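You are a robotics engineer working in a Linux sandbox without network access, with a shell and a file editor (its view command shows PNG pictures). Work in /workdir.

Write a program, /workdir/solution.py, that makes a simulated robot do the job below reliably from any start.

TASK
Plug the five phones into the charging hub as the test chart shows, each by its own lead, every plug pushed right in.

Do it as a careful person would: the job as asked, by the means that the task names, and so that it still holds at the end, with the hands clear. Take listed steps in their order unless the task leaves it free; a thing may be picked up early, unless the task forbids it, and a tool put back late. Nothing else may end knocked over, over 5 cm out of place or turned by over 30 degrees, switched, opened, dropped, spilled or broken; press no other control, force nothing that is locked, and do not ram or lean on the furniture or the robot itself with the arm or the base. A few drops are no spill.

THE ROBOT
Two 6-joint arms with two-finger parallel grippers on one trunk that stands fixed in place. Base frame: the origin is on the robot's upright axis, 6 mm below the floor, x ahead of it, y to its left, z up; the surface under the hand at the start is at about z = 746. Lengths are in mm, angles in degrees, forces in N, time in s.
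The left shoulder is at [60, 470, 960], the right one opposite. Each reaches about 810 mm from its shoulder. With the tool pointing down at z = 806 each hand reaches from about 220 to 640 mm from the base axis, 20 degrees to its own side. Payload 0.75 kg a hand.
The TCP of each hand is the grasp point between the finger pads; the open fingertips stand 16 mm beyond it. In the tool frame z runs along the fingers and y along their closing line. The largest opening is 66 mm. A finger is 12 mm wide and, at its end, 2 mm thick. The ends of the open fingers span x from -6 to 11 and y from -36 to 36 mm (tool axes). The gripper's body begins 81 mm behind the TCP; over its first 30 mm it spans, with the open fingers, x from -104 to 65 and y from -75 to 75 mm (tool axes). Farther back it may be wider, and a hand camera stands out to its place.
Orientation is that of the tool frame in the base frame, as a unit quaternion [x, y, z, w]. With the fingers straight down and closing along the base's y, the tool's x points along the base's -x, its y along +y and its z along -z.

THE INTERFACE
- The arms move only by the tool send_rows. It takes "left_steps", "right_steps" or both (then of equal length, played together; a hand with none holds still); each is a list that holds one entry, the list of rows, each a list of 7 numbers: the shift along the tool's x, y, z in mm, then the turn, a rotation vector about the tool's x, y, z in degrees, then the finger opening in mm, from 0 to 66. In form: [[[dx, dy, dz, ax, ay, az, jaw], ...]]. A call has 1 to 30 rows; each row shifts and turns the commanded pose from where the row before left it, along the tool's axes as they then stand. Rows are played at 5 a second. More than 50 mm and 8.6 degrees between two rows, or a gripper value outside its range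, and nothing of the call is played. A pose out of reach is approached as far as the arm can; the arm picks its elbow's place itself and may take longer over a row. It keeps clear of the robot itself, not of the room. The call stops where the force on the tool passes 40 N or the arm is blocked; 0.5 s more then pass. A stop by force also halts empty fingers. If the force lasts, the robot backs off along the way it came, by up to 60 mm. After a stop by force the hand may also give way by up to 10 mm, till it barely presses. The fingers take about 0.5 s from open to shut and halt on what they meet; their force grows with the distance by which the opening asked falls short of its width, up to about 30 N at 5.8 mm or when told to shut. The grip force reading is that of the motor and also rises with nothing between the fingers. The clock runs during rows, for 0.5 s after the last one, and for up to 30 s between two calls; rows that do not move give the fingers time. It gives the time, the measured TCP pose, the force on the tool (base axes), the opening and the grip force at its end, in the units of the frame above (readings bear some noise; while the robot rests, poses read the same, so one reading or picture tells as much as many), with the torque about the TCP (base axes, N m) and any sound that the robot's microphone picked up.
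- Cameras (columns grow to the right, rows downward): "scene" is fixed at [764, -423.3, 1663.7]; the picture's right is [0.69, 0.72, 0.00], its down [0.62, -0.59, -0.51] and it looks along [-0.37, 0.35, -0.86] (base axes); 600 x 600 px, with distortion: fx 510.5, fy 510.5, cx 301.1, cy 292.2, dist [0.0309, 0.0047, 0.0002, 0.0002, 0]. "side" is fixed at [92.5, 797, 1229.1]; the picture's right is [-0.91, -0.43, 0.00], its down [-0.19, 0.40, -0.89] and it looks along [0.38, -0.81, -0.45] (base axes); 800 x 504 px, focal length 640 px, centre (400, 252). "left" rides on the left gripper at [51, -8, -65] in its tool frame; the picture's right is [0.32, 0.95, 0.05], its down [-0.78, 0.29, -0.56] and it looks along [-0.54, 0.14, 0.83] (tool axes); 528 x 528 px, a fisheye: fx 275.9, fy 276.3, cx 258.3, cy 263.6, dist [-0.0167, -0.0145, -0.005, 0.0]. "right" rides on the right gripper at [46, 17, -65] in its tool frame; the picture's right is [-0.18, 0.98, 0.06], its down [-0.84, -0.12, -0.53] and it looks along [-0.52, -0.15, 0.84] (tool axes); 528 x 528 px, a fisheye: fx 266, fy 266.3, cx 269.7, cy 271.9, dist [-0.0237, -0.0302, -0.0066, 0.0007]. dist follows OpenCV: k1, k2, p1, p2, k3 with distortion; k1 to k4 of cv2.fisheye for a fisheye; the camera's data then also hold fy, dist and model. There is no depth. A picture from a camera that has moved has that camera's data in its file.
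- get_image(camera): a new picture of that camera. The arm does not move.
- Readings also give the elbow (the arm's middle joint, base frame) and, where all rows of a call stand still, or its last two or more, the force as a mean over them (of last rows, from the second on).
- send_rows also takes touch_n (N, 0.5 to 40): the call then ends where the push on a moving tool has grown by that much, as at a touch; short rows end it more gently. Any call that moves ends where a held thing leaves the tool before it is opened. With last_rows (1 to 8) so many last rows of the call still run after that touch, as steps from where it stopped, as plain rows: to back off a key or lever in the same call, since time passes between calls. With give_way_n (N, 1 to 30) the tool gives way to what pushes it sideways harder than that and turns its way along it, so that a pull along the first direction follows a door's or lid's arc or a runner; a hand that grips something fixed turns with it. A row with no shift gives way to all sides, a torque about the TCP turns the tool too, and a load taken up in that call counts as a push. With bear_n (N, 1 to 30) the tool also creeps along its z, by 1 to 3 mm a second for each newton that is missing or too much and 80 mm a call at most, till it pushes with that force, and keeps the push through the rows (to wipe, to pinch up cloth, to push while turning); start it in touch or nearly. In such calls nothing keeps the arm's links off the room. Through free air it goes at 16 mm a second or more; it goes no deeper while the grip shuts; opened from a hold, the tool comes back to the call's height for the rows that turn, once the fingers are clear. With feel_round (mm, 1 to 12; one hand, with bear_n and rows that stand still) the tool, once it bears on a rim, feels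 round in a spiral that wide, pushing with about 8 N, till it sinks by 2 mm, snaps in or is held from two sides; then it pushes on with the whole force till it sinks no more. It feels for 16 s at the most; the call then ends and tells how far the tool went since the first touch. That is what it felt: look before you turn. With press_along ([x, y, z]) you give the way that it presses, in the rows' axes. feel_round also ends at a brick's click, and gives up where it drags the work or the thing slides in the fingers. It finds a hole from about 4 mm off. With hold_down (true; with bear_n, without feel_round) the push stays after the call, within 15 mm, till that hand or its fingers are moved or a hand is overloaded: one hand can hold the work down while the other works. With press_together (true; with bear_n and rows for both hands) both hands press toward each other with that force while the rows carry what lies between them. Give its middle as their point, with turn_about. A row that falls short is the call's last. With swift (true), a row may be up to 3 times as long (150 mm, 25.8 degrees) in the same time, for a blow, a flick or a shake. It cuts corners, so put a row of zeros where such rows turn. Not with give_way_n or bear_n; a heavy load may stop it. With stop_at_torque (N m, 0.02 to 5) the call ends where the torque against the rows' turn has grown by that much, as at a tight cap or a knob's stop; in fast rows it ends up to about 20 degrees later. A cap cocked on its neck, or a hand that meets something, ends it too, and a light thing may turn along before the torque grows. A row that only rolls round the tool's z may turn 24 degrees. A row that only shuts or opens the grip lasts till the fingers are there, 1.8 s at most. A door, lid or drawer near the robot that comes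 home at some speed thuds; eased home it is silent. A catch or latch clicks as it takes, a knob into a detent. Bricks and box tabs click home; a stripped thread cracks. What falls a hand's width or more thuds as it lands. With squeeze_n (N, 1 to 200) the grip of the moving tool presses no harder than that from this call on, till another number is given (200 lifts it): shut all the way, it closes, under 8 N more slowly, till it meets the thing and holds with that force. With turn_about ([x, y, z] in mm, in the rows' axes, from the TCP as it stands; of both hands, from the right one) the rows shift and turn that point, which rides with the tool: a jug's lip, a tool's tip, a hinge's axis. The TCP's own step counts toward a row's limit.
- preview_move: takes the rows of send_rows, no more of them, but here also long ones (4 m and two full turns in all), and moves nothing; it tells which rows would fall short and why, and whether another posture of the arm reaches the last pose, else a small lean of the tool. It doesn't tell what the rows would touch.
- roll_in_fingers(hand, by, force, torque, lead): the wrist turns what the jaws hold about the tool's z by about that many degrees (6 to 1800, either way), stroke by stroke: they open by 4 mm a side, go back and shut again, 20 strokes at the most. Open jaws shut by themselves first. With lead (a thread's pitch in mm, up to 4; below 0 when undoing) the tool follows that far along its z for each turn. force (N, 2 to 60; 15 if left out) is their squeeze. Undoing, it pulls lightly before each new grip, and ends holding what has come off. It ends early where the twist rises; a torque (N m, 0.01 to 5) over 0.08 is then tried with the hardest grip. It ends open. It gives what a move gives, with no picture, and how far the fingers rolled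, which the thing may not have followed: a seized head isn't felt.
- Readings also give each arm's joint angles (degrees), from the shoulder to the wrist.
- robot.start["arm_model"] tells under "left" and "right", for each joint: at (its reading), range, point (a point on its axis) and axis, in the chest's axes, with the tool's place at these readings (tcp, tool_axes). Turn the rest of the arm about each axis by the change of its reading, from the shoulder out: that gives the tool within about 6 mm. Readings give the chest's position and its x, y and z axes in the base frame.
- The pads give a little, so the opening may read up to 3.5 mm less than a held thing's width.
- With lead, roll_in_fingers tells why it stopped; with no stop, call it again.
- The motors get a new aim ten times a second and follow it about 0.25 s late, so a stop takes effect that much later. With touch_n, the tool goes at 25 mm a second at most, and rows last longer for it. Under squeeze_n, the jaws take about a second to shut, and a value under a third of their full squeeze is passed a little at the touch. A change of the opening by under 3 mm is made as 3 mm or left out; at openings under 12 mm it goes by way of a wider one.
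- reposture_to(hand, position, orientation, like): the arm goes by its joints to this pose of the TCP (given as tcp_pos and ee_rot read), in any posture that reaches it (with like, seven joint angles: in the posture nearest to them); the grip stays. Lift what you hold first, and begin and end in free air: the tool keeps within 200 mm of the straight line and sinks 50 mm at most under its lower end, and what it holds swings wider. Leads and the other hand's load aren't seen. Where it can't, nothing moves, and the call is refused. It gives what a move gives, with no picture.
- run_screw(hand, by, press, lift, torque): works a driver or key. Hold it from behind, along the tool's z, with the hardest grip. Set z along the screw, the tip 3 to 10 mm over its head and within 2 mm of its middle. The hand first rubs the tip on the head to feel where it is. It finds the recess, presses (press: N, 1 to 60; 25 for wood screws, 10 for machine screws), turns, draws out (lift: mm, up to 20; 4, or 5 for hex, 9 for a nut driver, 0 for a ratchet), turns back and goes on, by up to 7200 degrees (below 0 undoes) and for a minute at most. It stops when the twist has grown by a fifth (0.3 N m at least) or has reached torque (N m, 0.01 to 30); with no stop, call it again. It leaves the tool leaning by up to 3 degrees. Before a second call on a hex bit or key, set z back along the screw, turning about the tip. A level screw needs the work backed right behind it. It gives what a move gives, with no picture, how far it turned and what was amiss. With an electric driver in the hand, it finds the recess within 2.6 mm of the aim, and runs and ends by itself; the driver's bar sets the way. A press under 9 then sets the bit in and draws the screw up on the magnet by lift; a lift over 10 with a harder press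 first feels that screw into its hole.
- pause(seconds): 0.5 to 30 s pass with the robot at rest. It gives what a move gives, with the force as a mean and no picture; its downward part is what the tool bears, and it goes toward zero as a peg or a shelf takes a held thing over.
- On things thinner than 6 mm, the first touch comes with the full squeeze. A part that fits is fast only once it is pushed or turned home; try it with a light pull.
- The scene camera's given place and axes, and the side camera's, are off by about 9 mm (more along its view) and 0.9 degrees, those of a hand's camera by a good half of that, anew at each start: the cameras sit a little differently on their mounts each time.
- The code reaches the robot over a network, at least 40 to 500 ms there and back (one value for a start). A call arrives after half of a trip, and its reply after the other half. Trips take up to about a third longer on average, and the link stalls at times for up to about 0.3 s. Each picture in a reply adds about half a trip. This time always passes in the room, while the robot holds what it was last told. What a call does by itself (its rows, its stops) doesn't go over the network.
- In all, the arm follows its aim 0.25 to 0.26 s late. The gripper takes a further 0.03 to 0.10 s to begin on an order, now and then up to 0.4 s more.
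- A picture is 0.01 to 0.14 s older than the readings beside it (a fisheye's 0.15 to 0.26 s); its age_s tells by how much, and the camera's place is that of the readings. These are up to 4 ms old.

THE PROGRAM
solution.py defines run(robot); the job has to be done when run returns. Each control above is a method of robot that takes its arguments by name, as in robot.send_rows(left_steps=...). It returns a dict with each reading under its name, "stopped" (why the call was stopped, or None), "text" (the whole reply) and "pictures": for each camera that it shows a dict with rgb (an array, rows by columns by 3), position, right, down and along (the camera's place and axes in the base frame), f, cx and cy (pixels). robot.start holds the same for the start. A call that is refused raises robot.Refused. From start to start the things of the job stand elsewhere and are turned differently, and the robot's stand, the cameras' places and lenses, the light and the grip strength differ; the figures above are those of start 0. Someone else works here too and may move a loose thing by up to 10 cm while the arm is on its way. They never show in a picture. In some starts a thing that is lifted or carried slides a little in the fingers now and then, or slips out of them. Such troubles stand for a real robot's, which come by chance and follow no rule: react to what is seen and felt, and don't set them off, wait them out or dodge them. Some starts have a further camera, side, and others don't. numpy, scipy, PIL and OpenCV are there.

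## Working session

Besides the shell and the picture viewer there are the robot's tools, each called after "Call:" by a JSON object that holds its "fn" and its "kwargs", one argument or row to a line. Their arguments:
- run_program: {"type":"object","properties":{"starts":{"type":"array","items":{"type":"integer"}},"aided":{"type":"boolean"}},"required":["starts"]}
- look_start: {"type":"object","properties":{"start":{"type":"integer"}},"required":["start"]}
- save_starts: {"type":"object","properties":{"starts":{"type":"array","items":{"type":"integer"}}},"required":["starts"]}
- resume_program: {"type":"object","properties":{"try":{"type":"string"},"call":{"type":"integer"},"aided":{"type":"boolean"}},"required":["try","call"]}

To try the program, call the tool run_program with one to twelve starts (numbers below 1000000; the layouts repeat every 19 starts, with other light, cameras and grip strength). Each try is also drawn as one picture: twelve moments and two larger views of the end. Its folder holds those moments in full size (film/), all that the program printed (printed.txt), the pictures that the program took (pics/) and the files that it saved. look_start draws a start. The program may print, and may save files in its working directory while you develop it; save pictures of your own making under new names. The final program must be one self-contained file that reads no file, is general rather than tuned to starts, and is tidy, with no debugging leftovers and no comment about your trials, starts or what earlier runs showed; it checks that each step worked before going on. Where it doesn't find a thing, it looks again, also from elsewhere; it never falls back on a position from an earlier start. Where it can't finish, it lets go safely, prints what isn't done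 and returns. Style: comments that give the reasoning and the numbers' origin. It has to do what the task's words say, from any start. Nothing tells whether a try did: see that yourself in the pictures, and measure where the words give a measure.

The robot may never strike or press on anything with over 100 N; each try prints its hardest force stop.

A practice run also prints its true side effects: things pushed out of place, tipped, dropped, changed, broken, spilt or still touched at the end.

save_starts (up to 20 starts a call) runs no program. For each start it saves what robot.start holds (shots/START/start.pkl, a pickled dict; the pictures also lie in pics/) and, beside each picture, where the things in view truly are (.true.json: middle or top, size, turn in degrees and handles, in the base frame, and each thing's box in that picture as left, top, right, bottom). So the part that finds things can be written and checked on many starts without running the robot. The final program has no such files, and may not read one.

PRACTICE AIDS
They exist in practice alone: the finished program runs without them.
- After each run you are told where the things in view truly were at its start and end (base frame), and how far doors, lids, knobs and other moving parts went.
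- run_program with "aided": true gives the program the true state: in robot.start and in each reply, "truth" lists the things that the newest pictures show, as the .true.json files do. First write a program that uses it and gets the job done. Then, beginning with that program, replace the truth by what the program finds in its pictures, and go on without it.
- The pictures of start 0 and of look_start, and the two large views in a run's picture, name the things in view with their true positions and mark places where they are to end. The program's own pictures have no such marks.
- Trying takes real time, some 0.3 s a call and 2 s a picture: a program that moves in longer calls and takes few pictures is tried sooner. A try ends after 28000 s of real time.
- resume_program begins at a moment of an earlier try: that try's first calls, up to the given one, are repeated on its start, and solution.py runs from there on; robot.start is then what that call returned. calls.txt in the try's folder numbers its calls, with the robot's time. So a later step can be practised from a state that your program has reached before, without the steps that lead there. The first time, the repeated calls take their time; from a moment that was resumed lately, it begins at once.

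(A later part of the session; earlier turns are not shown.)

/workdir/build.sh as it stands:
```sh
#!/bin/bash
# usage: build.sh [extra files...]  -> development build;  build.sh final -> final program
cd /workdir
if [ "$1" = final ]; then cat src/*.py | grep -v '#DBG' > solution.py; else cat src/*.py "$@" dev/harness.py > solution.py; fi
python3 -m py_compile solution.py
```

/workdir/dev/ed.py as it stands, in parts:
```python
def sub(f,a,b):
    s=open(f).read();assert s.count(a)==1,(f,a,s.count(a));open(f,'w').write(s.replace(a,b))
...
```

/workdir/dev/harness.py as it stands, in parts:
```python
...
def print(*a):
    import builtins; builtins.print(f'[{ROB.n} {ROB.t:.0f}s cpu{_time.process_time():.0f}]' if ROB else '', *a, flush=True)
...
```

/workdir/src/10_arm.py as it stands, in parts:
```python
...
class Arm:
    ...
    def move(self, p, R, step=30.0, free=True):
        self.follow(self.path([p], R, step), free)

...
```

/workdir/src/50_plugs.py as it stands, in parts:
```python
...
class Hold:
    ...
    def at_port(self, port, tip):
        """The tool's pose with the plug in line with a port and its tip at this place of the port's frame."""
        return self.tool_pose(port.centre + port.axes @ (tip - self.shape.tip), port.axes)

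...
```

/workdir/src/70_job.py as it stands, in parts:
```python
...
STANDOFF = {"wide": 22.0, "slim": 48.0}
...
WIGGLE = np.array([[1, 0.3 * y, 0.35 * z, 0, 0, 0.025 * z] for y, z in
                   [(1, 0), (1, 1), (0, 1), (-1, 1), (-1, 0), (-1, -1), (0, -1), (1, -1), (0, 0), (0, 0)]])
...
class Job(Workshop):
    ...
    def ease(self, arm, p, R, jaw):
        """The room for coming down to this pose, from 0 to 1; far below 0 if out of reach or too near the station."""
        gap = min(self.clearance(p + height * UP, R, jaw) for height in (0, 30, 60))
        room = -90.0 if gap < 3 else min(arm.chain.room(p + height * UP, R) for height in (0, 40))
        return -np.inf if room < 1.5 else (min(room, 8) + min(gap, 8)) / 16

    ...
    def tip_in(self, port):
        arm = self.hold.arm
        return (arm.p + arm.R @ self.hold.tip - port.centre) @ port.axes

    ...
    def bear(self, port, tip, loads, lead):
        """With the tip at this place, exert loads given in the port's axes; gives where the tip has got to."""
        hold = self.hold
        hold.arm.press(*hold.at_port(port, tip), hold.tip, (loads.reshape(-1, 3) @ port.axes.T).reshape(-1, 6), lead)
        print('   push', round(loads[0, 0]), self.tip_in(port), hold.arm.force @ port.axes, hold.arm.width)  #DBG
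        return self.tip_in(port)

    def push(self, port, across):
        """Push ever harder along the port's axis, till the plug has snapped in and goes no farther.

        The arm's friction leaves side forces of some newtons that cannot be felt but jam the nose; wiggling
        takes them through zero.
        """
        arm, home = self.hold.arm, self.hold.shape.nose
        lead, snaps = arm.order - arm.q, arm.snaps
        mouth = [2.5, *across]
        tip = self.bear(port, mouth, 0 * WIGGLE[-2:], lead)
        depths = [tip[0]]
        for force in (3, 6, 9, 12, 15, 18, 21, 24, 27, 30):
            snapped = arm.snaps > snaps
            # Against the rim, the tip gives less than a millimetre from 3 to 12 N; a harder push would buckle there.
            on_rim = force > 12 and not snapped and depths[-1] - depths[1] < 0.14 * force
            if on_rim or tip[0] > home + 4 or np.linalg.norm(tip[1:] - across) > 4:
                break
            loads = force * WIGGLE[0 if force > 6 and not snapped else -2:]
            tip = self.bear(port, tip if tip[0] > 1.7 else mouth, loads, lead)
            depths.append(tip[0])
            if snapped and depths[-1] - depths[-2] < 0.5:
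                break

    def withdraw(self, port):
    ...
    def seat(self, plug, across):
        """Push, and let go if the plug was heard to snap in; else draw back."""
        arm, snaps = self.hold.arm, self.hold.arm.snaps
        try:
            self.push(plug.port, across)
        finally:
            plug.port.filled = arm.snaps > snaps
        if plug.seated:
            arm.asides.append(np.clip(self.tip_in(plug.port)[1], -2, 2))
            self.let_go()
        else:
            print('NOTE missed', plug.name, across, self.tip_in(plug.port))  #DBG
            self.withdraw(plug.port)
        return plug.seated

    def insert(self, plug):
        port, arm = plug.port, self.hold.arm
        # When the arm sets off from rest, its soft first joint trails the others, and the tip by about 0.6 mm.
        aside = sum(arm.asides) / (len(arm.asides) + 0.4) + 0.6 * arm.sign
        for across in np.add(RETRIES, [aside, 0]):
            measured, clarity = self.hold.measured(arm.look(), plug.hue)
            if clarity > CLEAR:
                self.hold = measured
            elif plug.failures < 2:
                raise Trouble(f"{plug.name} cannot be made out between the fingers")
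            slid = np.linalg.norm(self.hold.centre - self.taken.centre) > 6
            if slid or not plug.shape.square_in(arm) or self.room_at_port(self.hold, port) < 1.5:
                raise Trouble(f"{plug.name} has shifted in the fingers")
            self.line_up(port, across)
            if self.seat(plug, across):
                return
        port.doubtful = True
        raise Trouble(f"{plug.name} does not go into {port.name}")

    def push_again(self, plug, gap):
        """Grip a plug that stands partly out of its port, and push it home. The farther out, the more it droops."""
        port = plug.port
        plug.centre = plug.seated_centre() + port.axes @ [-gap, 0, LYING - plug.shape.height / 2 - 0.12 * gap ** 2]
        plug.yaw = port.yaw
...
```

```bash
cd /workdir && cat src/00_head.py src/10_arm.py
```

```text
"""Plug five phones into the charging hub as the test chart shows."""
import collections
import functools
import itertools

import cv2
import numpy as np
from scipy import special
from scipy.optimize import least_squares, linear_sum_assignment
from scipy.spatial import ConvexHull
from scipy.spatial.transform import Rotation

cv2.setNumThreads(1)


class Trouble(Exception):
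    """A step did not work; the message says which."""


# ---------------------------------------------------------------- geometry

UP = np.array([0.0, 0.0, 1.0])
CORNERS = np.array(list(itertools.product((-0.5, 0.5), repeat=3)))


def turn(vector):
    """Rotation matrix of a rotation vector (radians)."""
    return cv2.Rodrigues(np.asarray(vector, float))[0]


def turn_vector(matrix):
    return Rotation.from_matrix(matrix).as_rotvec()


def heading(yaw):
    """Level frame whose x points `yaw` radians left of the base's x."""
    return turn(UP * yaw)


def tool_axes(yaw, lean, roll=0.0):
    """Fingers down, closing across the heading, then leaned so that they point ahead along it (radians)."""
    return heading(yaw) @ turn([roll, 0, 0]) @ turn([0, -lean, 0]) @ np.diag([-1.0, 1.0, -1.0])


def wrap(angle):
    return (angle + np.pi) % (2 * np.pi) - np.pi


def unit(vector):
    return vector / np.linalg.norm(vector, axis=-1, keepdims=True)


def cross(a, b):
    """np.cross without its overhead, which would dominate the kinematics."""
    return a[..., [1, 2, 0]] * b[..., [2, 0, 1]] - a[..., [2, 0, 1]] * b[..., [1, 2, 0]]


def hidden(points, eye, corners):
    """Which points the convex solid with these corners hides from the eye."""
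    planes = ConvexHull(corners).equations
    outside, slope = planes[:, :3] @ eye + planes[:, 3], (points - eye) @ planes[:, :3].T + 1e-12
    crossing = -outside / slope
    return np.where(slope < 0, crossing, 0).max(-1) < np.minimum(np.where(slope > 0, crossing, 1).min(-1), 1)


def blur(image, sigma):
    return cv2.GaussianBlur(image, (0, 0), sigma)


def disc(radius):
    return (np.hypot(*np.indices((2 * radius + 1,) * 2) - radius) < radius + 0.4).astype(np.uint8)


def masked_blur(image, mask, sigma):
    """Local mean over the masked pixels alone."""
    weight = blur(mask, sigma) + 1e-4
    if image.ndim == 3:
        return blur(image * mask[..., None], sigma) / weight[..., None]
    return blur(image * mask, sigma) / weight


def peak(score):
    """Sub-pixel (row, column) of a map's maximum, its value and its weakest curvature; None on the border."""
    i, j = np.unravel_index(score.argmax(), score.shape)
    if not (0 < i < score.shape[0] - 1 and 0 < j < score.shape[1] - 1):
        return None
    s = score[i - 1:i + 2, j - 1:j + 2].tolist()
    gi, gj = (s[2][1] - s[0][1]) / 2, (s[1][2] - s[1][0]) / 2
    a, c = 2 * s[1][1] - s[2][1] - s[0][1], 2 * s[1][1] - s[1][2] - s[1][0]
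    b = (s[2][0] + s[0][2] - s[2][2] - s[0][0]) / 4
    det = a * c - b * b
    if det <= 1e-12:
        return np.array([i, j], float), s[1][1], 0.0
    shift = np.clip([(c * gi - b * gj) / det, (a * gj - b * gi) / det], -1, 1)
    return shift + [i, j], s[1][1], (a + c) / 2 - np.hypot((a - c) / 2, b)


# ---------------------------------------------------------------- the arms

JOINTS = [0, 1, 3, 4, 5, 6]     # the third of the seven readings is a joint that this arm lacks
JAW_OPEN = 66.0
# Corners of a finger in the tool frame, y counted from its pad; traced from the hand cameras' pictures.
FINGER = np.array([[x, y, 16.0] for x in (8.3, -2.3) for y in (0, 2)]
                  + [[x, y, -52.0] for x in (22, -25) for y in (7, 30)] + [[-25, y, -85.0] for y in (7, 45)])
STIFFNESS = np.array([78.0, 270, 250, 52, 80, 20])      # of the joints, N m a radian; measured by pressing
MOST_BEND = 0.12        # radians; with a joint 7.5 degrees off its order, the robot takes the arm to be blocked

# What calibration finds for an arm, and how far each part is expected to be off (radians, mm, pixels).
ZEROS, MOUNT_SHIFT, MOUNT_TURN, FLEX, BASE_SHIFT, BASE_TILT, LENS = (
    slice(0, 6), slice(6, 9), slice(9, 12), slice(12, 18), slice(18, 21), slice(21, 23), slice(23, 26))
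ERROR_SPREAD = np.r_[[0.02] * 3, [0.05] * 3, [5.0] * 3, [0.008] * 3, [0.001] * 3, [0.005] * 3,
                     [1.5] * 3, [0.005] * 2, 0.003, 1.0, 1.0]


class Chain:
    """One arm's kinematics: as the motors read it, and as it truly stands once calibrated."""

    def __init__(self, start, side):
        model = start["arm_model"][side]
        chest, axes = np.array(start["chest position"]), np.array(start["chest axes"])
        self.at = np.radians(model["at"])[JOINTS]
        self.range = np.radians(model["range"])[JOINTS]
        self.points = np.array(model["point"])[JOINTS] @ axes + chest
        self.axes = unit(np.array(model["axis"])[JOINTS] @ axes)
        self.tcp = np.array(model["tcp"]) @ axes + chest
        self.tool = Rotation.from_matrix((np.array(model["tool_axes"]) @ axes).T).as_matrix()
        eye, eye_axes = picture_pose(start["pictures"][side])
        self.given_mount = self.tool.T @ (eye - self.tcp), self.tool.T @ eye_axes
        self.errors = np.zeros(len(ERROR_SPREAD))

    def links(self, q):
        """TCP, tool axes, and each joint's axis and a point on it."""
        R, shift = np.eye(3), np.zeros(3)
        axes, points = np.empty((6, 3)), np.empty((6, 3))
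        for j in range(6):
            axes[j], points[j] = R @ self.axes[j], R @ self.points[j] + shift
            R = R @ turn(self.axes[j] * (q[j] - self.at[j]))
            shift = points[j] - R @ self.points[j]
        return R @ self.tcp + shift, R @ self.tool, axes, points

    def jacobian(self, q, point=None):
        tcp, _, axes, points = self.links(q)
        return np.vstack([cross(axes, (tcp if point is None else point) - points).T, axes.T])

    def weight(self, q):
        """Torque of gravity on each joint (N m), with rough masses: only its pattern matters, its size is fitted."""
        tcp, _, axes, points = self.links(q)
        torque = np.zeros(6)
        for kg, place, last in ((0.8, 0.3 * points[1] + 0.7 * points[2], 2), (0.75, points[3], 3),
                                (0.9, 0.58 * points[4] + 0.42 * tcp, 5)):
            torque[:last] -= kg * 9.81e-3 * cross(axes, place - points)[:last, 2]
        return torque

    def solve(self, p, R, q):
        """Motor angles near q at which the pose is read; None where there are none."""
        q = np.array(q, float)
        for _ in range(30):
            tcp, tool, axes, points = self.links(q)
            J = np.vstack([cross(axes, tcp - points).T, axes.T * 200])
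            miss = np.r_[p - tcp, cv2.Rodrigues(R @ tool.T)[0].ravel() * 200]
            if miss @ miss < 1e-4:
                return q
            step = np.linalg.solve(J.T @ J + np.eye(6), J.T @ miss)
            q += step * min(1.0, 0.4 / np.abs(step).max())
            q[2] = max(q[2], 0.22)      # the elbow is straight at 11 degrees; never go through that
        return None

    def true_pose(self, q):
        e = self.errors
        tcp, tool, _, points = self.links(q + e[ZEROS] + e[FLEX] * self.weight(q))
        tilt = turn([*e[BASE_TILT], 0])
        return points[1] + tilt @ (tcp - points[1]) + e[BASE_SHIFT], tilt @ tool

    def true_solve(self, p, R, q):
        """Motor angles at which the tool truly has this pose; None where there are none."""
        e = self.errors
        tilt, shoulder = turn([*e[BASE_TILT], 0]), self.points[1]
        bent = self.solve(shoulder + tilt.T @ (p - e[BASE_SHIFT] - shoulder), tilt.T @ R, q + e[ZEROS])
        return None if bent is None else bent - e[ZEROS] - e[FLEX] * self.weight(bent - e[ZEROS])

    def mount(self):
        """The camera's true place and axes in the tool frame."""
        return (self.given_mount[0] + self.errors[MOUNT_SHIFT],
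                turn(self.errors[MOUNT_TURN]) @ self.given_mount[1])

    def postures(self, p, R):
        """The motor angles, wrist bent one way and the other, at which the tool truly has this pose."""
        upper, fore = self.points[2] - self.points[1], self.points[4] - self.points[2]
        wrist = p - R[:, 2] * np.linalg.norm(self.tcp - self.points[4]) - self.points[1]
        a, b, d = np.linalg.norm([upper, fore, wrist], axis=1)
        if not 100 < d < a + b:
            return []
        upper, fore, line = (np.arctan2(np.hypot(v[0], v[1]), v[2]) for v in (upper, fore, wrist))
        shoulder = line - np.arccos((a * a + d * d - b * b) / (2 * a * d)) - upper
        elbow = line + np.arccos((b * b + d * d - a * a) / (2 * b * d)) - fore - shoulder
        q = np.array([np.arctan2(wrist[1], wrist[0]) * self.axes[0, 2], self.at[1] + shoulder, self.at[2] + elbow, 0, 0, 0])
        _, tool, axes, _ = self.links(q)
        M, senses = tool.T @ R, np.sign((axes[3:] * tool.T[[2, 1, 2]]).sum(1))
        found = []
        for way in (1, -1):
            q[3:] = senses * [np.arctan2(way * M[1, 2], way * M[0, 2]), way * np.arccos(np.clip(M[2, 2], -1, 1)),
                              np.arctan2(way * M[2, 1], -way * M[2, 0])]
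            found.append(self.true_solve(p, R, q - self.errors[ZEROS]))
        return [q for q in found if q is not None and self.margin(q) > 1.5]

    def margin(self, q):
        return np.degrees(min((q - self.range[:, 0]).min(), (self.range[:, 1] - q).min()))

    def room(self, p, R):
        """Degrees left to a joint's stop, a straight elbow or wrist, or the trunk; below 0 if out of reach."""
        # preview_move shows that the hand keeps off the trunk while its root is 222 mm ahead; 3 mm count as a degree.
        trunk = (p[0] - 130 * R[0, 2] - 222) / 3
        # The elbow counts half: it turns twice as far as the shoulder for the same reach.
        return max((min(self.margin(q), (np.degrees(q[2]) - 24) / 2, abs(np.degrees(q[4])) - 4, trunk)
                    for q in self.postures(p, R)), default=-90.0)


class Arm:
    """Moves one hand to true poses.

    Each joint is a spring with dry friction: it rests `sag` from its order and starts to move only once the
    order is a further `band` away. Both are learned from the moves themselves and added to every order.
    """

    def __init__(self, robot, side):
        self.robot, self.side = robot, side
        self.sign = 1.0 if side == "left" else -1.0
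        self.chain = Chain(robot.start, side)
        self.lens = Lens(robot.start["pictures"][side])
        self.snaps = 0                  # how many have been heard
        self.take_reading(robot.start)
        self.order = self.q.copy()
        self.ordered_p, self.ordered_R = self.chain.links(self.order)[:2]
        self.asides = []                # how far left of where they were seen this hand has felt the ports to be
        self.jaw = JAW_OPEN
        self.way = np.zeros(6)          # the side of its friction band on which each joint's order lies
        self.trim = np.zeros(6)         # what the fitted lag missed at the present posture
        self.lags = [[] for _ in range(6)]
        self.lag_fit = self.first_lag_fit()

    @staticmethod
    def first_lag_fit():
        """Per joint: offset, sag per N m, band, band per N m; sizes typical of this kind of arm."""
        return np.radians([[0, 0, 0.25, 0], [0, -0.14, 0.2, 0.05], [0, -0.18, 0.2, 0.06],
                           [0, -0.5, 0.15, 0], [0, -0.4, 0.12, 0], [0, 0, 0.3, 0]])

    def take_reading(self, reply):
        """The joint angles come in tenths of a degree (1 mm at the hand); the TCP reading sharpens them."""
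        self.reply = reply
        self.snaps += "snap" in reply.get("text", "")
        q = np.radians(reply[self.side + "_joint angles"])[JOINTS]
        tcp, tool, _, _ = self.chain.links(q)
        read = Rotation.from_quat(reply[self.side + "_ee_rot"]).as_matrix()
        weight = np.array([20.0] * 3 + [1000.0] * 3)
        miss = np.r_[reply[self.side + "_tcp_pos"] - tcp, turn_vector(read @ tool.T)] * weight
        J = self.chain.jacobian(q) * weight[:, None]
        self.q = q + np.linalg.solve(J.T @ J + np.eye(6) * 1e6, J.T @ miss)
        self.p, self.R = self.chain.true_pose(self.q)
        self.width = reply[self.side + "_width"]
        self.force = np.array(reply.get(self.side + "_mean force", reply[self.side + "_wrist_force"]))

    def lag(self, q, way):
        """How far the order must lie from q to bring each joint there, moving in the sense `way`."""
        load = self.chain.weight(q)
        return (self.lag_fit * np.c_[np.ones(6), load, way, way * np.abs(load)]).sum(1)

    def at_ease(self):
        """The order under which the arm stays where it is and presses on nothing."""
        return self.q + self.lag(self.q, np.zeros(6))

    def learn_lag(self, moved):
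        load = self.chain.weight(self.q)
        prior = np.diag([0.05, 4.0, 0.5, 25.0])
        for j in np.flatnonzero(moved):
            self.lags[j].append([1, load[j], self.way[j], self.way[j] * abs(load[j]), self.order[j] - self.q[j]])
            rows = np.array(self.lags[j][-120:])
            A, b = rows[:, :4], rows[:, 4]
            self.lag_fit[j] = np.linalg.solve(A.T @ A + prior, A.T @ b + prior @ self.first_lag_fit()[j])

    def rows(self, orders):
        """Rows that take the ordered pose through these joint orders, split where one would be too long.

        The robot rounds each row. Rounding them here first keeps its ordered pose from drifting away from ours.
        """
        rows = []
        for order in orders:
            self.order = np.array(order)
            p, R = self.chain.links(order)[:2]
            angle = np.degrees(np.linalg.norm(turn_vector(self.ordered_R.T @ R)))
            for parts in range(int(max(np.linalg.norm(p - self.ordered_p) / 49, angle / 8.4)) + 1, 0, -1):
                shift = np.round((p - self.ordered_p) @ self.ordered_R / parts, 1)
                twist = np.round(np.degrees(turn_vector(self.ordered_R.T @ R)) / parts, 2)
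                self.ordered_p = self.ordered_p + self.ordered_R @ shift
                self.ordered_R = self.ordered_R @ turn(np.radians(twist))
                rows.append([*shift.tolist(), *twist.tolist(), self.jaw])
        return rows

    def play(self, orders, **options):
        rows = self.rows(orders)
        for k in range(0, len(rows), 30):
            self.take_reading(self.robot.send_rows(**{self.side + "_steps": [rows[k:k + 30]]}, **options))
            if self.reply["stopped"] or "out of reach" in self.reply["text"]:
                why = self.reply["stopped"] or "out of reach"
                self.regain()
                raise Trouble(f"the {self.side} arm was stopped ({why})")

    def regain(self):
        """At the start and after a stop the robot's order is unknown; reposture_to sets it to a known pose."""
        order = self.at_ease()
        p, R = self.chain.links(order)[:2]
        like = np.insert(np.degrees(order), 2, 0.0)
        try:
            self.take_reading(self.robot.reposture_to(hand=self.side, position=p.tolist(), like=like.tolist(),
                                                      orientation=Rotation.from_matrix(R).as_quat().tolist()))
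        except self.robot.Refused:
            pass
        self.order, self.ordered_p, self.ordered_R, self.way = order, p, R, np.zeros(6)

    def path(self, points, R, step=30.0):
        """Joint angles that lead the TCP in straight lines through the points and leave the tool with axes R.

        On the way the wrist's joints just turn evenly. Holding the tool's axes to a course instead would whip
        the forearm round whenever the wrist comes near to straight.
        """
        def effort(q):
            return abs(q[3] - self.q[3]) + 4 * max(0.0, abs(q[3]) - 1.7)

        goal = min(self.chain.postures(np.asarray(points[-1], float), R), key=effort, default=None)
        if goal is None:
            raise Trouble(f"the {self.side} arm does not reach {np.round(points[-1])}")
        corners = np.array([self.p, *points], float)
        lengths = np.linalg.norm(np.diff(corners, axis=0), axis=1) + 1e-6
        turning = lengths.copy()
        if len(lengths) > 2:            # rise and descend with hardly any turning
            turning[[0, -1]] *= 0.15
        shares = np.r_[0, np.cumsum(turning)] / turning.sum()
        low, high = self.chain.range[:3, 0] + [0.04, 0.04, 0.35], self.chain.range[:3, 1] - 0.04
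        path = []
        for k, length in enumerate(lengths):
            swing = np.degrees(np.abs(goal - self.q).max()) * (shares[k + 1] - shares[k])
            for part in np.linspace(0, 1, int(max(length / step, swing / 7)) + 2)[1:]:
                q = self.q + (goal - self.q) * (shares[k] + part * (shares[k + 1] - shares[k]))
                for _ in range(3):
                    J = self.chain.jacobian(q)[:3, :3]
                    miss = corners[k] + part * (corners[k + 1] - corners[k]) - self.chain.true_pose(q)[0]
                    q[:3] = np.clip(q[:3] + np.linalg.solve(J.T @ J + 100 * np.eye(3), J.T @ miss), low, high)
                path.append(q)
        return path[:-1] + [goal]

    def move(self, p, R, step=30.0, free=True):
        self.follow(self.path([p], R, step), free)

    def follow(self, path, free=True):
        """Go through joint angles. Only a move that ends in free air tells how the joints lag."""
        if len(path) > 2:               # ease into the end, so that no joint coasts past it
            path[-1:] = [path[-2] + (path[-1] - path[-2]) * share for share in (0.6, 0.9, 1.0)]
        orders, before, run = [], self.q, np.zeros(6)
        for q in path:
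            change = q - before
            run = np.where(change * run < 0, 0, run) + change
            self.way = np.clip(self.way + change / np.radians(0.1), -1, 1)
            self.trim *= np.exp(-np.abs(change).max() / np.radians(15))
            orders.append(q + self.lag(q, self.way) + self.trim)
            before = q
        self.play(orders + orders[-1:])
        moved = free & (np.abs(run) > np.radians(0.5)) & (np.abs(path[-1] - self.q) < np.radians(2.0))
        self.learn_lag(moved)
        missed = self.order - self.q - self.lag(self.q, self.way)
        self.trim += 0.6 * moved * (missed - self.trim)

    def press(self, p, R, point, loads, lead):
        """Bend the joints' springs so that a point of the tool exerts these loads (force and torque) in turn.

        `lead` is how far the order lay ahead of the joints as they came this way through free air.
        """
        q = self.chain.true_solve(p, R, self.q)
        if q is None:
            raise Trouble(f"the {self.side} arm is at the end of its reach")
        J = self.chain.jacobian(self.q + self.chain.errors[ZEROS], self.p + self.R @ point)
        J[:3] /= 1000
        orders = self.q + np.clip(q - self.q + lead + loads @ J / STIFFNESS, -MOST_BEND, MOST_BEND)
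        self.play([(self.order + orders[0]) / 2, *orders])

    def relax(self):
        self.way = np.zeros(6)
        self.play([(self.order + self.at_ease()) / 2, self.at_ease()])

    def grip(self, jaw, rows=3, **options):
        self.jaw = float(jaw)
        self.play([self.order] * rows, **options)

    def look(self):
        return View(self, self.robot.get_image(camera=self.side)["pictures"][self.side])
```

```bash
cd /workdir && ls -d */ | head -30; ls tries 2>/dev/null | tail -15; cat sm.sh; cat lg.sh
```

```text
__pycache__/
dev/
pics/
runs/
shots/
src/
src_022/
src_026/
src_029/
src_033/
start0/
tools/
v/
#!/bin/bash
# summary of runs: sm.sh 019
for d in /workdir/runs/$1*; do echo "## $(basename $d) $(tail -1 $d/out.txt | cut -c1-110)"; grep -E "Trying|Stopping|REFUSED|Trace|NOTE" $d/out.txt | sed -E 's/ [0-9]+s cpu[0-9]+//; s/Trying again: //; s/NOTE //; s/the //g; s/ plug//; s/ +/ /g; s/\[ /[/; s/\. 7[0-9][0-9]\.[0-9 ]*\]/]/; s/arm was stopped \(stopped in row [0-9]+ \([a-z]+ hand\)/STOP/' | cut -c1-72 | head -${2:-12}; done
#!/bin/bash
# lg.sh run from to [pattern]
awk -v a=$2 -v b=$3 '{n=substr($1,2)+0} n>=a && n<=b' /workdir/runs/$1/out.txt | grep -E "${4:-.}" | grep -v snapshot | sed -E 's/ [0-9]+s cpu[0-9]+//; s/ +/ /g; s/array//g; s/\[ /[/g; s/ \]/]/g' | cut -c1-${5:-170}
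```

```bash
cd /workdir && grep -h "NOTE missed" runs/033*/out.txt runs/029*/out.txt | cut -c1-150; echo; grep -n "missed" runs/033_start44/out.txt | head
```

```text
[225 464s cpu57] NOTE missed the slim yellow plug [0.06 0.  ] [1.7  2.34 0.1 ]
[392 798s cpu69] NOTE missed the wide red plug [-0.27  0.  ] [ 0.74  2.16 -3.49]
[402 815s cpu70] NOTE missed the wide red plug [-0.27  0.9 ] [ 1.87  2.14 -2.73]
[414 836s cpu71] NOTE missed the wide red plug [-0.27 -0.9 ] [ 2.04  1.92 -4.53]
[430 864s cpu71] NOTE missed the wide red plug [0.93 0.  ] [ 2.37  3.04 -4.32]
[440 882s cpu72] NOTE missed the wide red plug [-1.47  0.  ] [ 2.39 -3.6  -3.7 ]
[454 908s cpu73] NOTE missed the wide red plug [-0.27  2.  ] [ 3.23 -0.59  1.24]
[421 985s cpu77] NOTE missed the slim red plug [-0.72  0.  ] [ 0.8   1.44 -0.18]
[463 1080s cpu80] NOTE missed the wide red plug [0.77 0.  ] [-0.28 -2.73 -2.87]
[223 434s cpu51] NOTE missed the slim blue plug [-1.35  0.  ] [13.73 -1.64 -1.63]
[403 784s cpu64] NOTE missed the slim white plug [-0.91  0.  ] [ 0.27 -2.89 -2.05]
[413 803s cpu65] NOTE missed the slim white plug [-0.91  0.9 ] [ 1.38 -2.84 -0.94]
[513 1004s cpu80] NOTE missed the wide grey plug [-1.35  0.  ] [ 1.28 -0.37 -1.42]
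[618 1192s cpu86] NOTE missed the slim red plug [-0.73  0.  ] [ 1.61 -2.29 -1.94]
[628 1211s cpu87] NOTE missed the slim red plug [-0.73  0.9 ] [ 1.34 -2.71 -0.64]
[638 1230s cpu87] NOTE missed the slim red plug [-0.73 -0.9 ] [ 1.37 -3.27 -2.02]
[222 456s cpu48] NOTE missed the wide yellow plug [1.39 0.  ] [4.14 1.32 0.06]
[316 664s cpu65] NOTE missed the wide red plug [0.53 0.  ] [ 1.28 -2.57 -0.7 ]
[328 686s cpu65] NOTE missed the wide red plug [0.53 0.9 ] [ 1.64 -2.73 -0.3 ]
[129 262s cpu45] NOTE missed the wide blue plug [-0.6  0. ] [ 1.13  1.87 -1.55]
[362 772s cpu70] NOTE missed the slim grey plug [-1.15  0.  ] [-2.58  0.93 -3.43]
[963 2251s cpu143] NOTE missed the wide red plug [ 0.44 -0.03] [ 7.53  0.49 -0.2 ]
[978 2279s cpu144] NOTE missed the wide red plug [0.93 0.  ] [2.15 0.1  0.13]
[988 2299s cpu144] NOTE missed the wide red plug [0.93 0.9 ] [2.18 1.36 1.3 ]
[998 2320s cpu145] NOTE missed the wide red plug [ 0.93 -0.9 ] [ 4.8   0.52 -0.11]

72:[225 464s cpu57] NOTE missed the slim yellow plug [0.06 0.  ] [1.7  2.34 0.1 ]
170:[392 798s cpu69] NOTE missed the wide red plug [-0.27  0.  ] [ 0.74  2.16 -3.49]
178:[402 815s cpu70] NOTE missed the wide red plug [-0.27  0.9 ] [ 1.87  2.14 -2.73]
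187:[414 836s cpu71] NOTE missed the wide red plug [-0.27 -0.9 ] [ 2.04  1.92 -4.53]
198:[430 864s cpu71] NOTE missed the wide red plug [0.93 0.  ] [ 2.37  3.04 -4.32]
206:[440 882s cpu72] NOTE missed the wide red plug [-1.47  0.  ] [ 2.39 -3.6  -3.7 ]
216:[454 908s cpu73] NOTE missed the wide red plug [-0.27  2.  ] [ 3.23 -0.59  1.24]
```

```bash
cd /workdir && ./lg.sh 033_start44 383 470 "lined|push|missed|=====" 110 | head -60; grep -l "missed the slim red plug \[-0.73" runs/0*/out.txt
```

```text
[385] lined [-3.8 -0.52 -1.46]
[387] lined [-3.23 -0.79 -0.03]
[388] push 0 [-1.99 -2.48 -1.72] [-5.57 4.69 2.1] 14.9
[389] push 3 [-1.29 -2.39 -1.91] [-7.72 5.23 1.3] 14.9
[390] push 6 [-0.32 -0.9 -1.97] [-11.46 4.24 1.8] 14.9
[391] push 9 [0.11 0.24 -2.73] [-14.92 4.98 4.1] 14.9
[392] push 12 [0.74 2.16 -3.49] [-20.87 5.43 5.] 14.9
[392] NOTE missed the wide red plug [-0.27 0.] [0.74 2.16 -3.49]
[397] lined [-2.32 -0.67 0.76]
[398] push 0 [-0.41 -1.1 -0.95] [-6.35 4.33 2.] 14.9
[399] push 3 [0.42 -1.89 -0.71] [-8.19 3.49 1.4] 14.9
[400] push 6 [1.64 -1.43 -0.28] [-9.12 3.92 0.9] 14.9
[401] push 9 [1.1 1.7 -2.26] [-19.62 6.03 6.3] 14.9
[402] push 12 [1.87 2.14 -2.73] [-19.71 6.02 3.6] 14.9
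[402] NOTE missed the wide red plug [-0.27 0.9] [1.87 2.14 -2.73]
[407] lined [-3.19 -1.25 -1.29]
[409] lined [-2.1 -0.92 -1.21]
[410] push 0 [0.01 -1.69 -2.2] [-5.78 4.77 2.6] 14.9
[411] push 3 [0.9 -1.19 -1.88] [-8.12 3.89 2.1] 14.9
[412] push 6 [1.71 -1.09 -1.82] [-10.3 3.53 1.5] 14.9
[413] push 9 [1.8 -0.48 -2.59] [-14.13 2.53 4.1] 14.9
[414] push 12 [2.04 1.92 -4.53] [-18.66 5.3 4.1] 14.9
[414] NOTE missed the wide red plug [-0.27 -0.9] [2.04 1.92 -4.53]
[419] lined [-2.67 0.89 -0.78]
[421] lined [-2.21 1.04 -0.76]
[423] lined [-1.81 -0.21 0.3]
[425] lined [-2.26 1.33 0.32]
[426] push 0 [0.09 0.06 -0.45] [-5.35 4.41 1.2] 14.9
[427] push 3 [0.97 0.24 -1.18] [-7.38 2.14 1.7] 14.9
[428] push 6 [1.47 0.27 -1.26] [-9.98 3.35 1.1] 14.9
[429] push 9 [2.11 3.11 -2.75] [-15.23 5.06 3.4] 14.9
[430] push 12 [2.37 3.04 -4.32] [-17.6 3.27 7.2] 14.9
[430] NOTE missed the wide red plug [0.93 0.] [2.37 3.04 -4.32]
[435] lined [-1.97 -1.98 -0.22]
[436] push 0 [0.2 -2.4 -0.68] [-2.67 3.51 0.2] 14.9
[437] push 3 [1.01 -2.59 -0.66] [-6.69 3.6 0.9] 14.9
[438] push 6 [1.89 -2.19 -0.78] [-9.06 1.72 0.1] 14.9
[439] push 9 [2.25 0.3 -2.58] [-15.05 3.97 4.] 14.9
[440] push 12 [2.39 -3.6 -3.7] [-12.96 -2.39 1.8] 14.9
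[440] NOTE missed the wide red plug [-1.47 0.] [2.39 -3.6 -3.7]
[445] lined [-1.3 -0.54 3.18]
[447] lined [-1.72 -0.82 0.43]
[449] lined [-1.98 0.13 1.67]
[450] push 0 [2.52 0.85 1.67] [-3.17 3.37 0.8] 14.9
[451] push 3 [2.67 0.28 1.78] [-4.32 1.48 0.3] 14.9
[452] push 6 [3.09 0.18 1.79] [-10.69 4.7 1.7] 14.9
[453] push 9 [3.1 -0.23 1.52] [-14.75 2.79 0.5] 14.9
[454] push 12 [3.23 -0.59 1.24] [-17.61 2.07 2.6] 14.9
[454] NOTE missed the wide red plug [-0.27 2.] [3.23 -0.59 1.24]
[459] lined [-1.32 -0.28 -2.35]
[460] push 0 [1.52 0.13 -1.73] [-3.93 4.21 1.2] 14.9
[461] push 3 [4.14 0.46 -1.71] [-3.96 2. -1.2] 14.9
[462] push 6 [4.8 0.08 -1.69] [-6.93 1.48 -1.8] 14.9
[463] push 9 [7.24 -0.29 -1.9] [-10.09 0.74 -1.9] 14.9
[464] push 12 [11.43 -0.19 -1.74] [-12.85 1.43 -1.7] 14.9
[465] push 15 [11.96 -0.43 -1.92] [-19.59 4.32 0.4] 14.9
[466] push 18 [12.1 -0.72 -2.11] [-24.92 4.52 1.4] 14.9
[469] ===== the wide grey plug
runs/033_start48/out.txt
```

```bash
cd /workdir/dev && cat ed.py && python3 - <<'EOF'
from ed import *
sub(J, '''        takes them through zero.
        """
        arm, home = self.hold.arm, self.hold.shape.nose
        lead, snaps = arm.order - arm.q, arm.snaps
        mouth = [2.5, *across]
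        tip = self.bear(port, mouth, 0 * WIGGLE[-2:], lead)
        depths = [tip[0]]
        for force in (3, 6, 9, 12, 15, 18, 21, 24, 27, 30):
            snapped = arm.snaps > snaps
            # Against the rim, the tip gives less than a millimetre from 3 to 12 N; a harder push would buckle there.
            on_rim = force > 12 and not snapped and depths[-1] - depths[1] < 0.14 * force
            if on_rim or tip[0] > home + 4 or np.linalg.norm(tip[1:] - across) > 4:
                break
            loads = force * WIGGLE[0 if force > 6 and not snapped else -2:]
            tip = self.bear(port, tip if tip[0] > 1.7 else mouth, loads, lead)
            depths.append(tip[0])
            if snapped and depths[-1] - depths[-2] < 0.5:
                break
''', '''        takes them through zero. Gives where the tip stood at each force.
        """
        arm, home = self.hold.arm, self.hold.shape.nose
        lead, snaps = arm.order - arm.q, arm.snaps
        mouth = [2.5, *across]
        tips = [self.bear(port, mouth, 0 * WIGGLE[-2:], lead)]
        for force in (3, 6, 9, 12, 15, 18, 21, 24, 27, 30):
            tip, snapped = tips[-1], arm.snaps > snaps
            # Against the rim, the tip gives less than a millimetre from 3 to 12 N; a harder push would buckle there.
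            on_rim = force > 12 and not snapped and tip[0] - tips[1][0] < 0.14 * force
            if on_rim or tip[0] > home + 4 or np.linalg.norm(tip[1:] - across) > 4:
                break
            loads = force * WIGGLE[0 if force > 6 and not snapped else -2:]
            tips.append(self.bear(port, tip if tip[0] > 1.7 else mouth, loads, lead))
            if snapped and tips[-1][0] - tip[0] < 0.5:
                break
        return tips
''')
sub(J, '''            self.push(plug.port, across)
        finally:
            plug.port.filled = arm.snaps > snaps
        if plug.seated:
            arm.asides.append(np.clip(self.tip_in(plug.port)[1], -2, 2))
''', '''            tips = self.push(plug.port, across)
        finally:
            plug.port.filled = arm.snaps > snaps
        if plug.seated:
            arm.asides += [np.clip(tip[1], -2, 2) for tip in tips if tip[0] > 3][:1]       # just past the mouth
''')
sub(J, '''            if self.seat(plug, across):
                return
        port.doubtful = True
''', '''            if self.seat(plug, across):
                return
            # The lead's own cable may hang across the port; it swings clear if the plug comes anew from farther off.
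            far_off = self.hold.at_port(port, [-65, 0, -8])
            if self.ease(arm, *far_off, arm.width) > 0:
                arm.move(*far_off, step=10)
                arm.move(*self.hold.at_port(port, [-STANDOFF[port.kind], 0, 0]), step=10)
        port.doubtful = True
''')
EOF
cd /workdir && python3 - <<'EOF'
# first-entry y against final y in the old logs
import re,glob,numpy as np
rows=[]
for f in sorted(glob.glob('runs/029*/out.txt')+glob.glob('runs/033*/out.txt')):
    side=None; tips=[]; out=[]
    for l in open(f):
        m=re.search(r'pick (left|right)',l)
        if m: side=m.group(1)
        m=re.search(r'push (-?\d+) \[([^\]]*)\]',l)
        if m:
            fo=int(m.group(1)); t=np.array(m.group(2).split(),float)
            if fo==0: tips=[]
            tips.append(t)
        elif 'missed' in l: tips=[]
        elif '=====' in l and tips:
            ins=[t for t in tips if t[0]>3]
            if ins: out.append((side[0],ins[0][1],tips[-1][1])); rows.append((f,side,ins[0][1],tips[-1][1]))
            tips=[]
import collections
g=collections.defaultdict(list)
for f,s,a,b in rows: g[f,s].append((a,b))
w=np.array([np.var(v,0,ddof=1) for v in g.values() if len(v)>2]); m=np.array([np.mean(v,0) for v in g.values() if len(v)>2])
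print('within',np.sqrt(w.mean(0)),'between',m.std(0))
for s in ('left','right'): print(s,np.mean([r[2:] for r in rows if r[1]==s],0))
EOF
```

```text
def sub(f,a,b):
    s=open(f).read();assert s.count(a)==1,(f,a,s.count(a));open(f,'w').write(s.replace(a,b))
def between(f,a,b,new):
    s=open(f).read();i=s.index(a);j=s.index(b,i);open(f,'w').write(s[:i]+new+s[j:])
H,A,V,O,C,P,L,J=('/workdir/src/'+n+'.py' for n in'00_head 10_arm 20_view 30_ports 40_chart 50_plugs 60_looking 70_job'.split())
within [0.63843938 2.19675959] between [0.41365513 1.12624183]
left [-0.0239 -0.1519]
right [0.07324324 0.17378378]
```

```bash
cd /workdir && ./build.sh && wc solution.py && cat dev/harness.py && df -h /workdir | tail -1
```

```text
  2251  15231 121350 solution.py


# ---- development harness
import pickle as _pk, sys as _sys, time as _time, types as _types, traceback as _tb, os as _os
np.set_printoptions(suppress=True, linewidth=200, precision=2)
_mod = _types.ModuleType('sol'); _sys.modules['sol'] = _mod
for _k, _v in list(globals().items()):
    if isinstance(_v, type) and _v.__module__ == __name__: _v.__module__ = 'sol'; setattr(_mod, _k, _v)
class _Rob:
    def __init__(s, r):
        s.r = r; s.start = r.start; s.Refused = r.Refused; s.f = open('log.pkl', 'wb'); _pk.dump(('start', {}, dict(r.start)), s.f); s.n = 0; s.t = 0; s.truth = {t['name']: t for t in r.start.get('truth') or []}
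    def __getattr__(s, k):
        def call(**kw):
            s.n += 1
            try: o = getattr(s.r, k)(**kw)
            except s.Refused as e:
                print('REFUSED', k, e); _pk.dump((k, kw, str(e)), s.f); raise
            s.t = o.get('time_s', s.t)
            for t in o.get('truth') or []: s.truth[t['name']] = t
            ex = [l for l in o['text'].split('\n') if not l.startswith(('time_s', 'left_', 'right_', 'chest', 'left joints', 'right joints', 'head pan', 'taken', 'stops so far'))]
            if ex and k != 'preview_move': print('   ROBOT:', ex)
            o2 = dict(o); o2['pictures'] = {c: {a: b for a, b in p.items() if a != 'rgb'} for c, p in o['pictures'].items()}
            for c, p in o['pictures'].items(): o2['pictures'][c]['png'] = cv2.imencode('.png', p['rgb'], [cv2.IMWRITE_PNG_COMPRESSION, 1])[1]
            _pk.dump((k, kw, o2), s.f); s.f.flush()
            if s.f.tell() > 3e7: s.f = open(f'log_{s.n:05d}.pkl', 'wb')
            return o
        return call
ROB = None
def print(*a):
    import builtins; builtins.print(f'[{ROB.n} {ROB.t:.0f}s cpu{_time.process_time():.0f}]' if ROB else '', *a, flush=True)
class _P(_pk.Pickler):
    def persistent_id(s, o): return 'rob' if o is ROB else None
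    def reducer_override(s, o):
        if isinstance(o, np.ndarray) and o.dtype == np.uint8 and o.shape[:2] == (528, 528):
            return cv2.imdecode, (cv2.imencode('.png', o)[1], -1)
        return NotImplemented
class _U(_pk.Unpickler):
    def persistent_load(s, i): return ROB
def snapshot(o):
    with open(f'snap_{ROB.n}.pkl', 'wb') as f: _P(f).dump(o)
    print('snapshot', ROB.n)
def restore(p): return _U(open(p, 'rb')).load()
_run = run
def run(robot):
    global ROB
    _sys.stdout = open('out.txt', 'w', buffering=1); ROB = _Rob(robot)
    try: _run(ROB)
    except BaseException: print(_tb.format_exc()); _sys.stderr.write('CRASH ' + _tb.format_exc()[-300:])
_measured = Hold.measured
def _logged(self, view, *a, **k):
    out = _measured(self, view, *a, **k)
    with open('fits.pkl', 'ab') as f:
        _P(f).dump(dict(n=ROB.n, shape=self.shape, centre=self.centre, axes=self.axes, args=a, out=(out[0].centre, out[0].axes, out[1]), q=view.q, side=view.side, by=_sys._getframe(1).f_code.co_name))
    return out
Hold.measured = _logged
/dev/vda        252G  2.4G   79G   3% /
```

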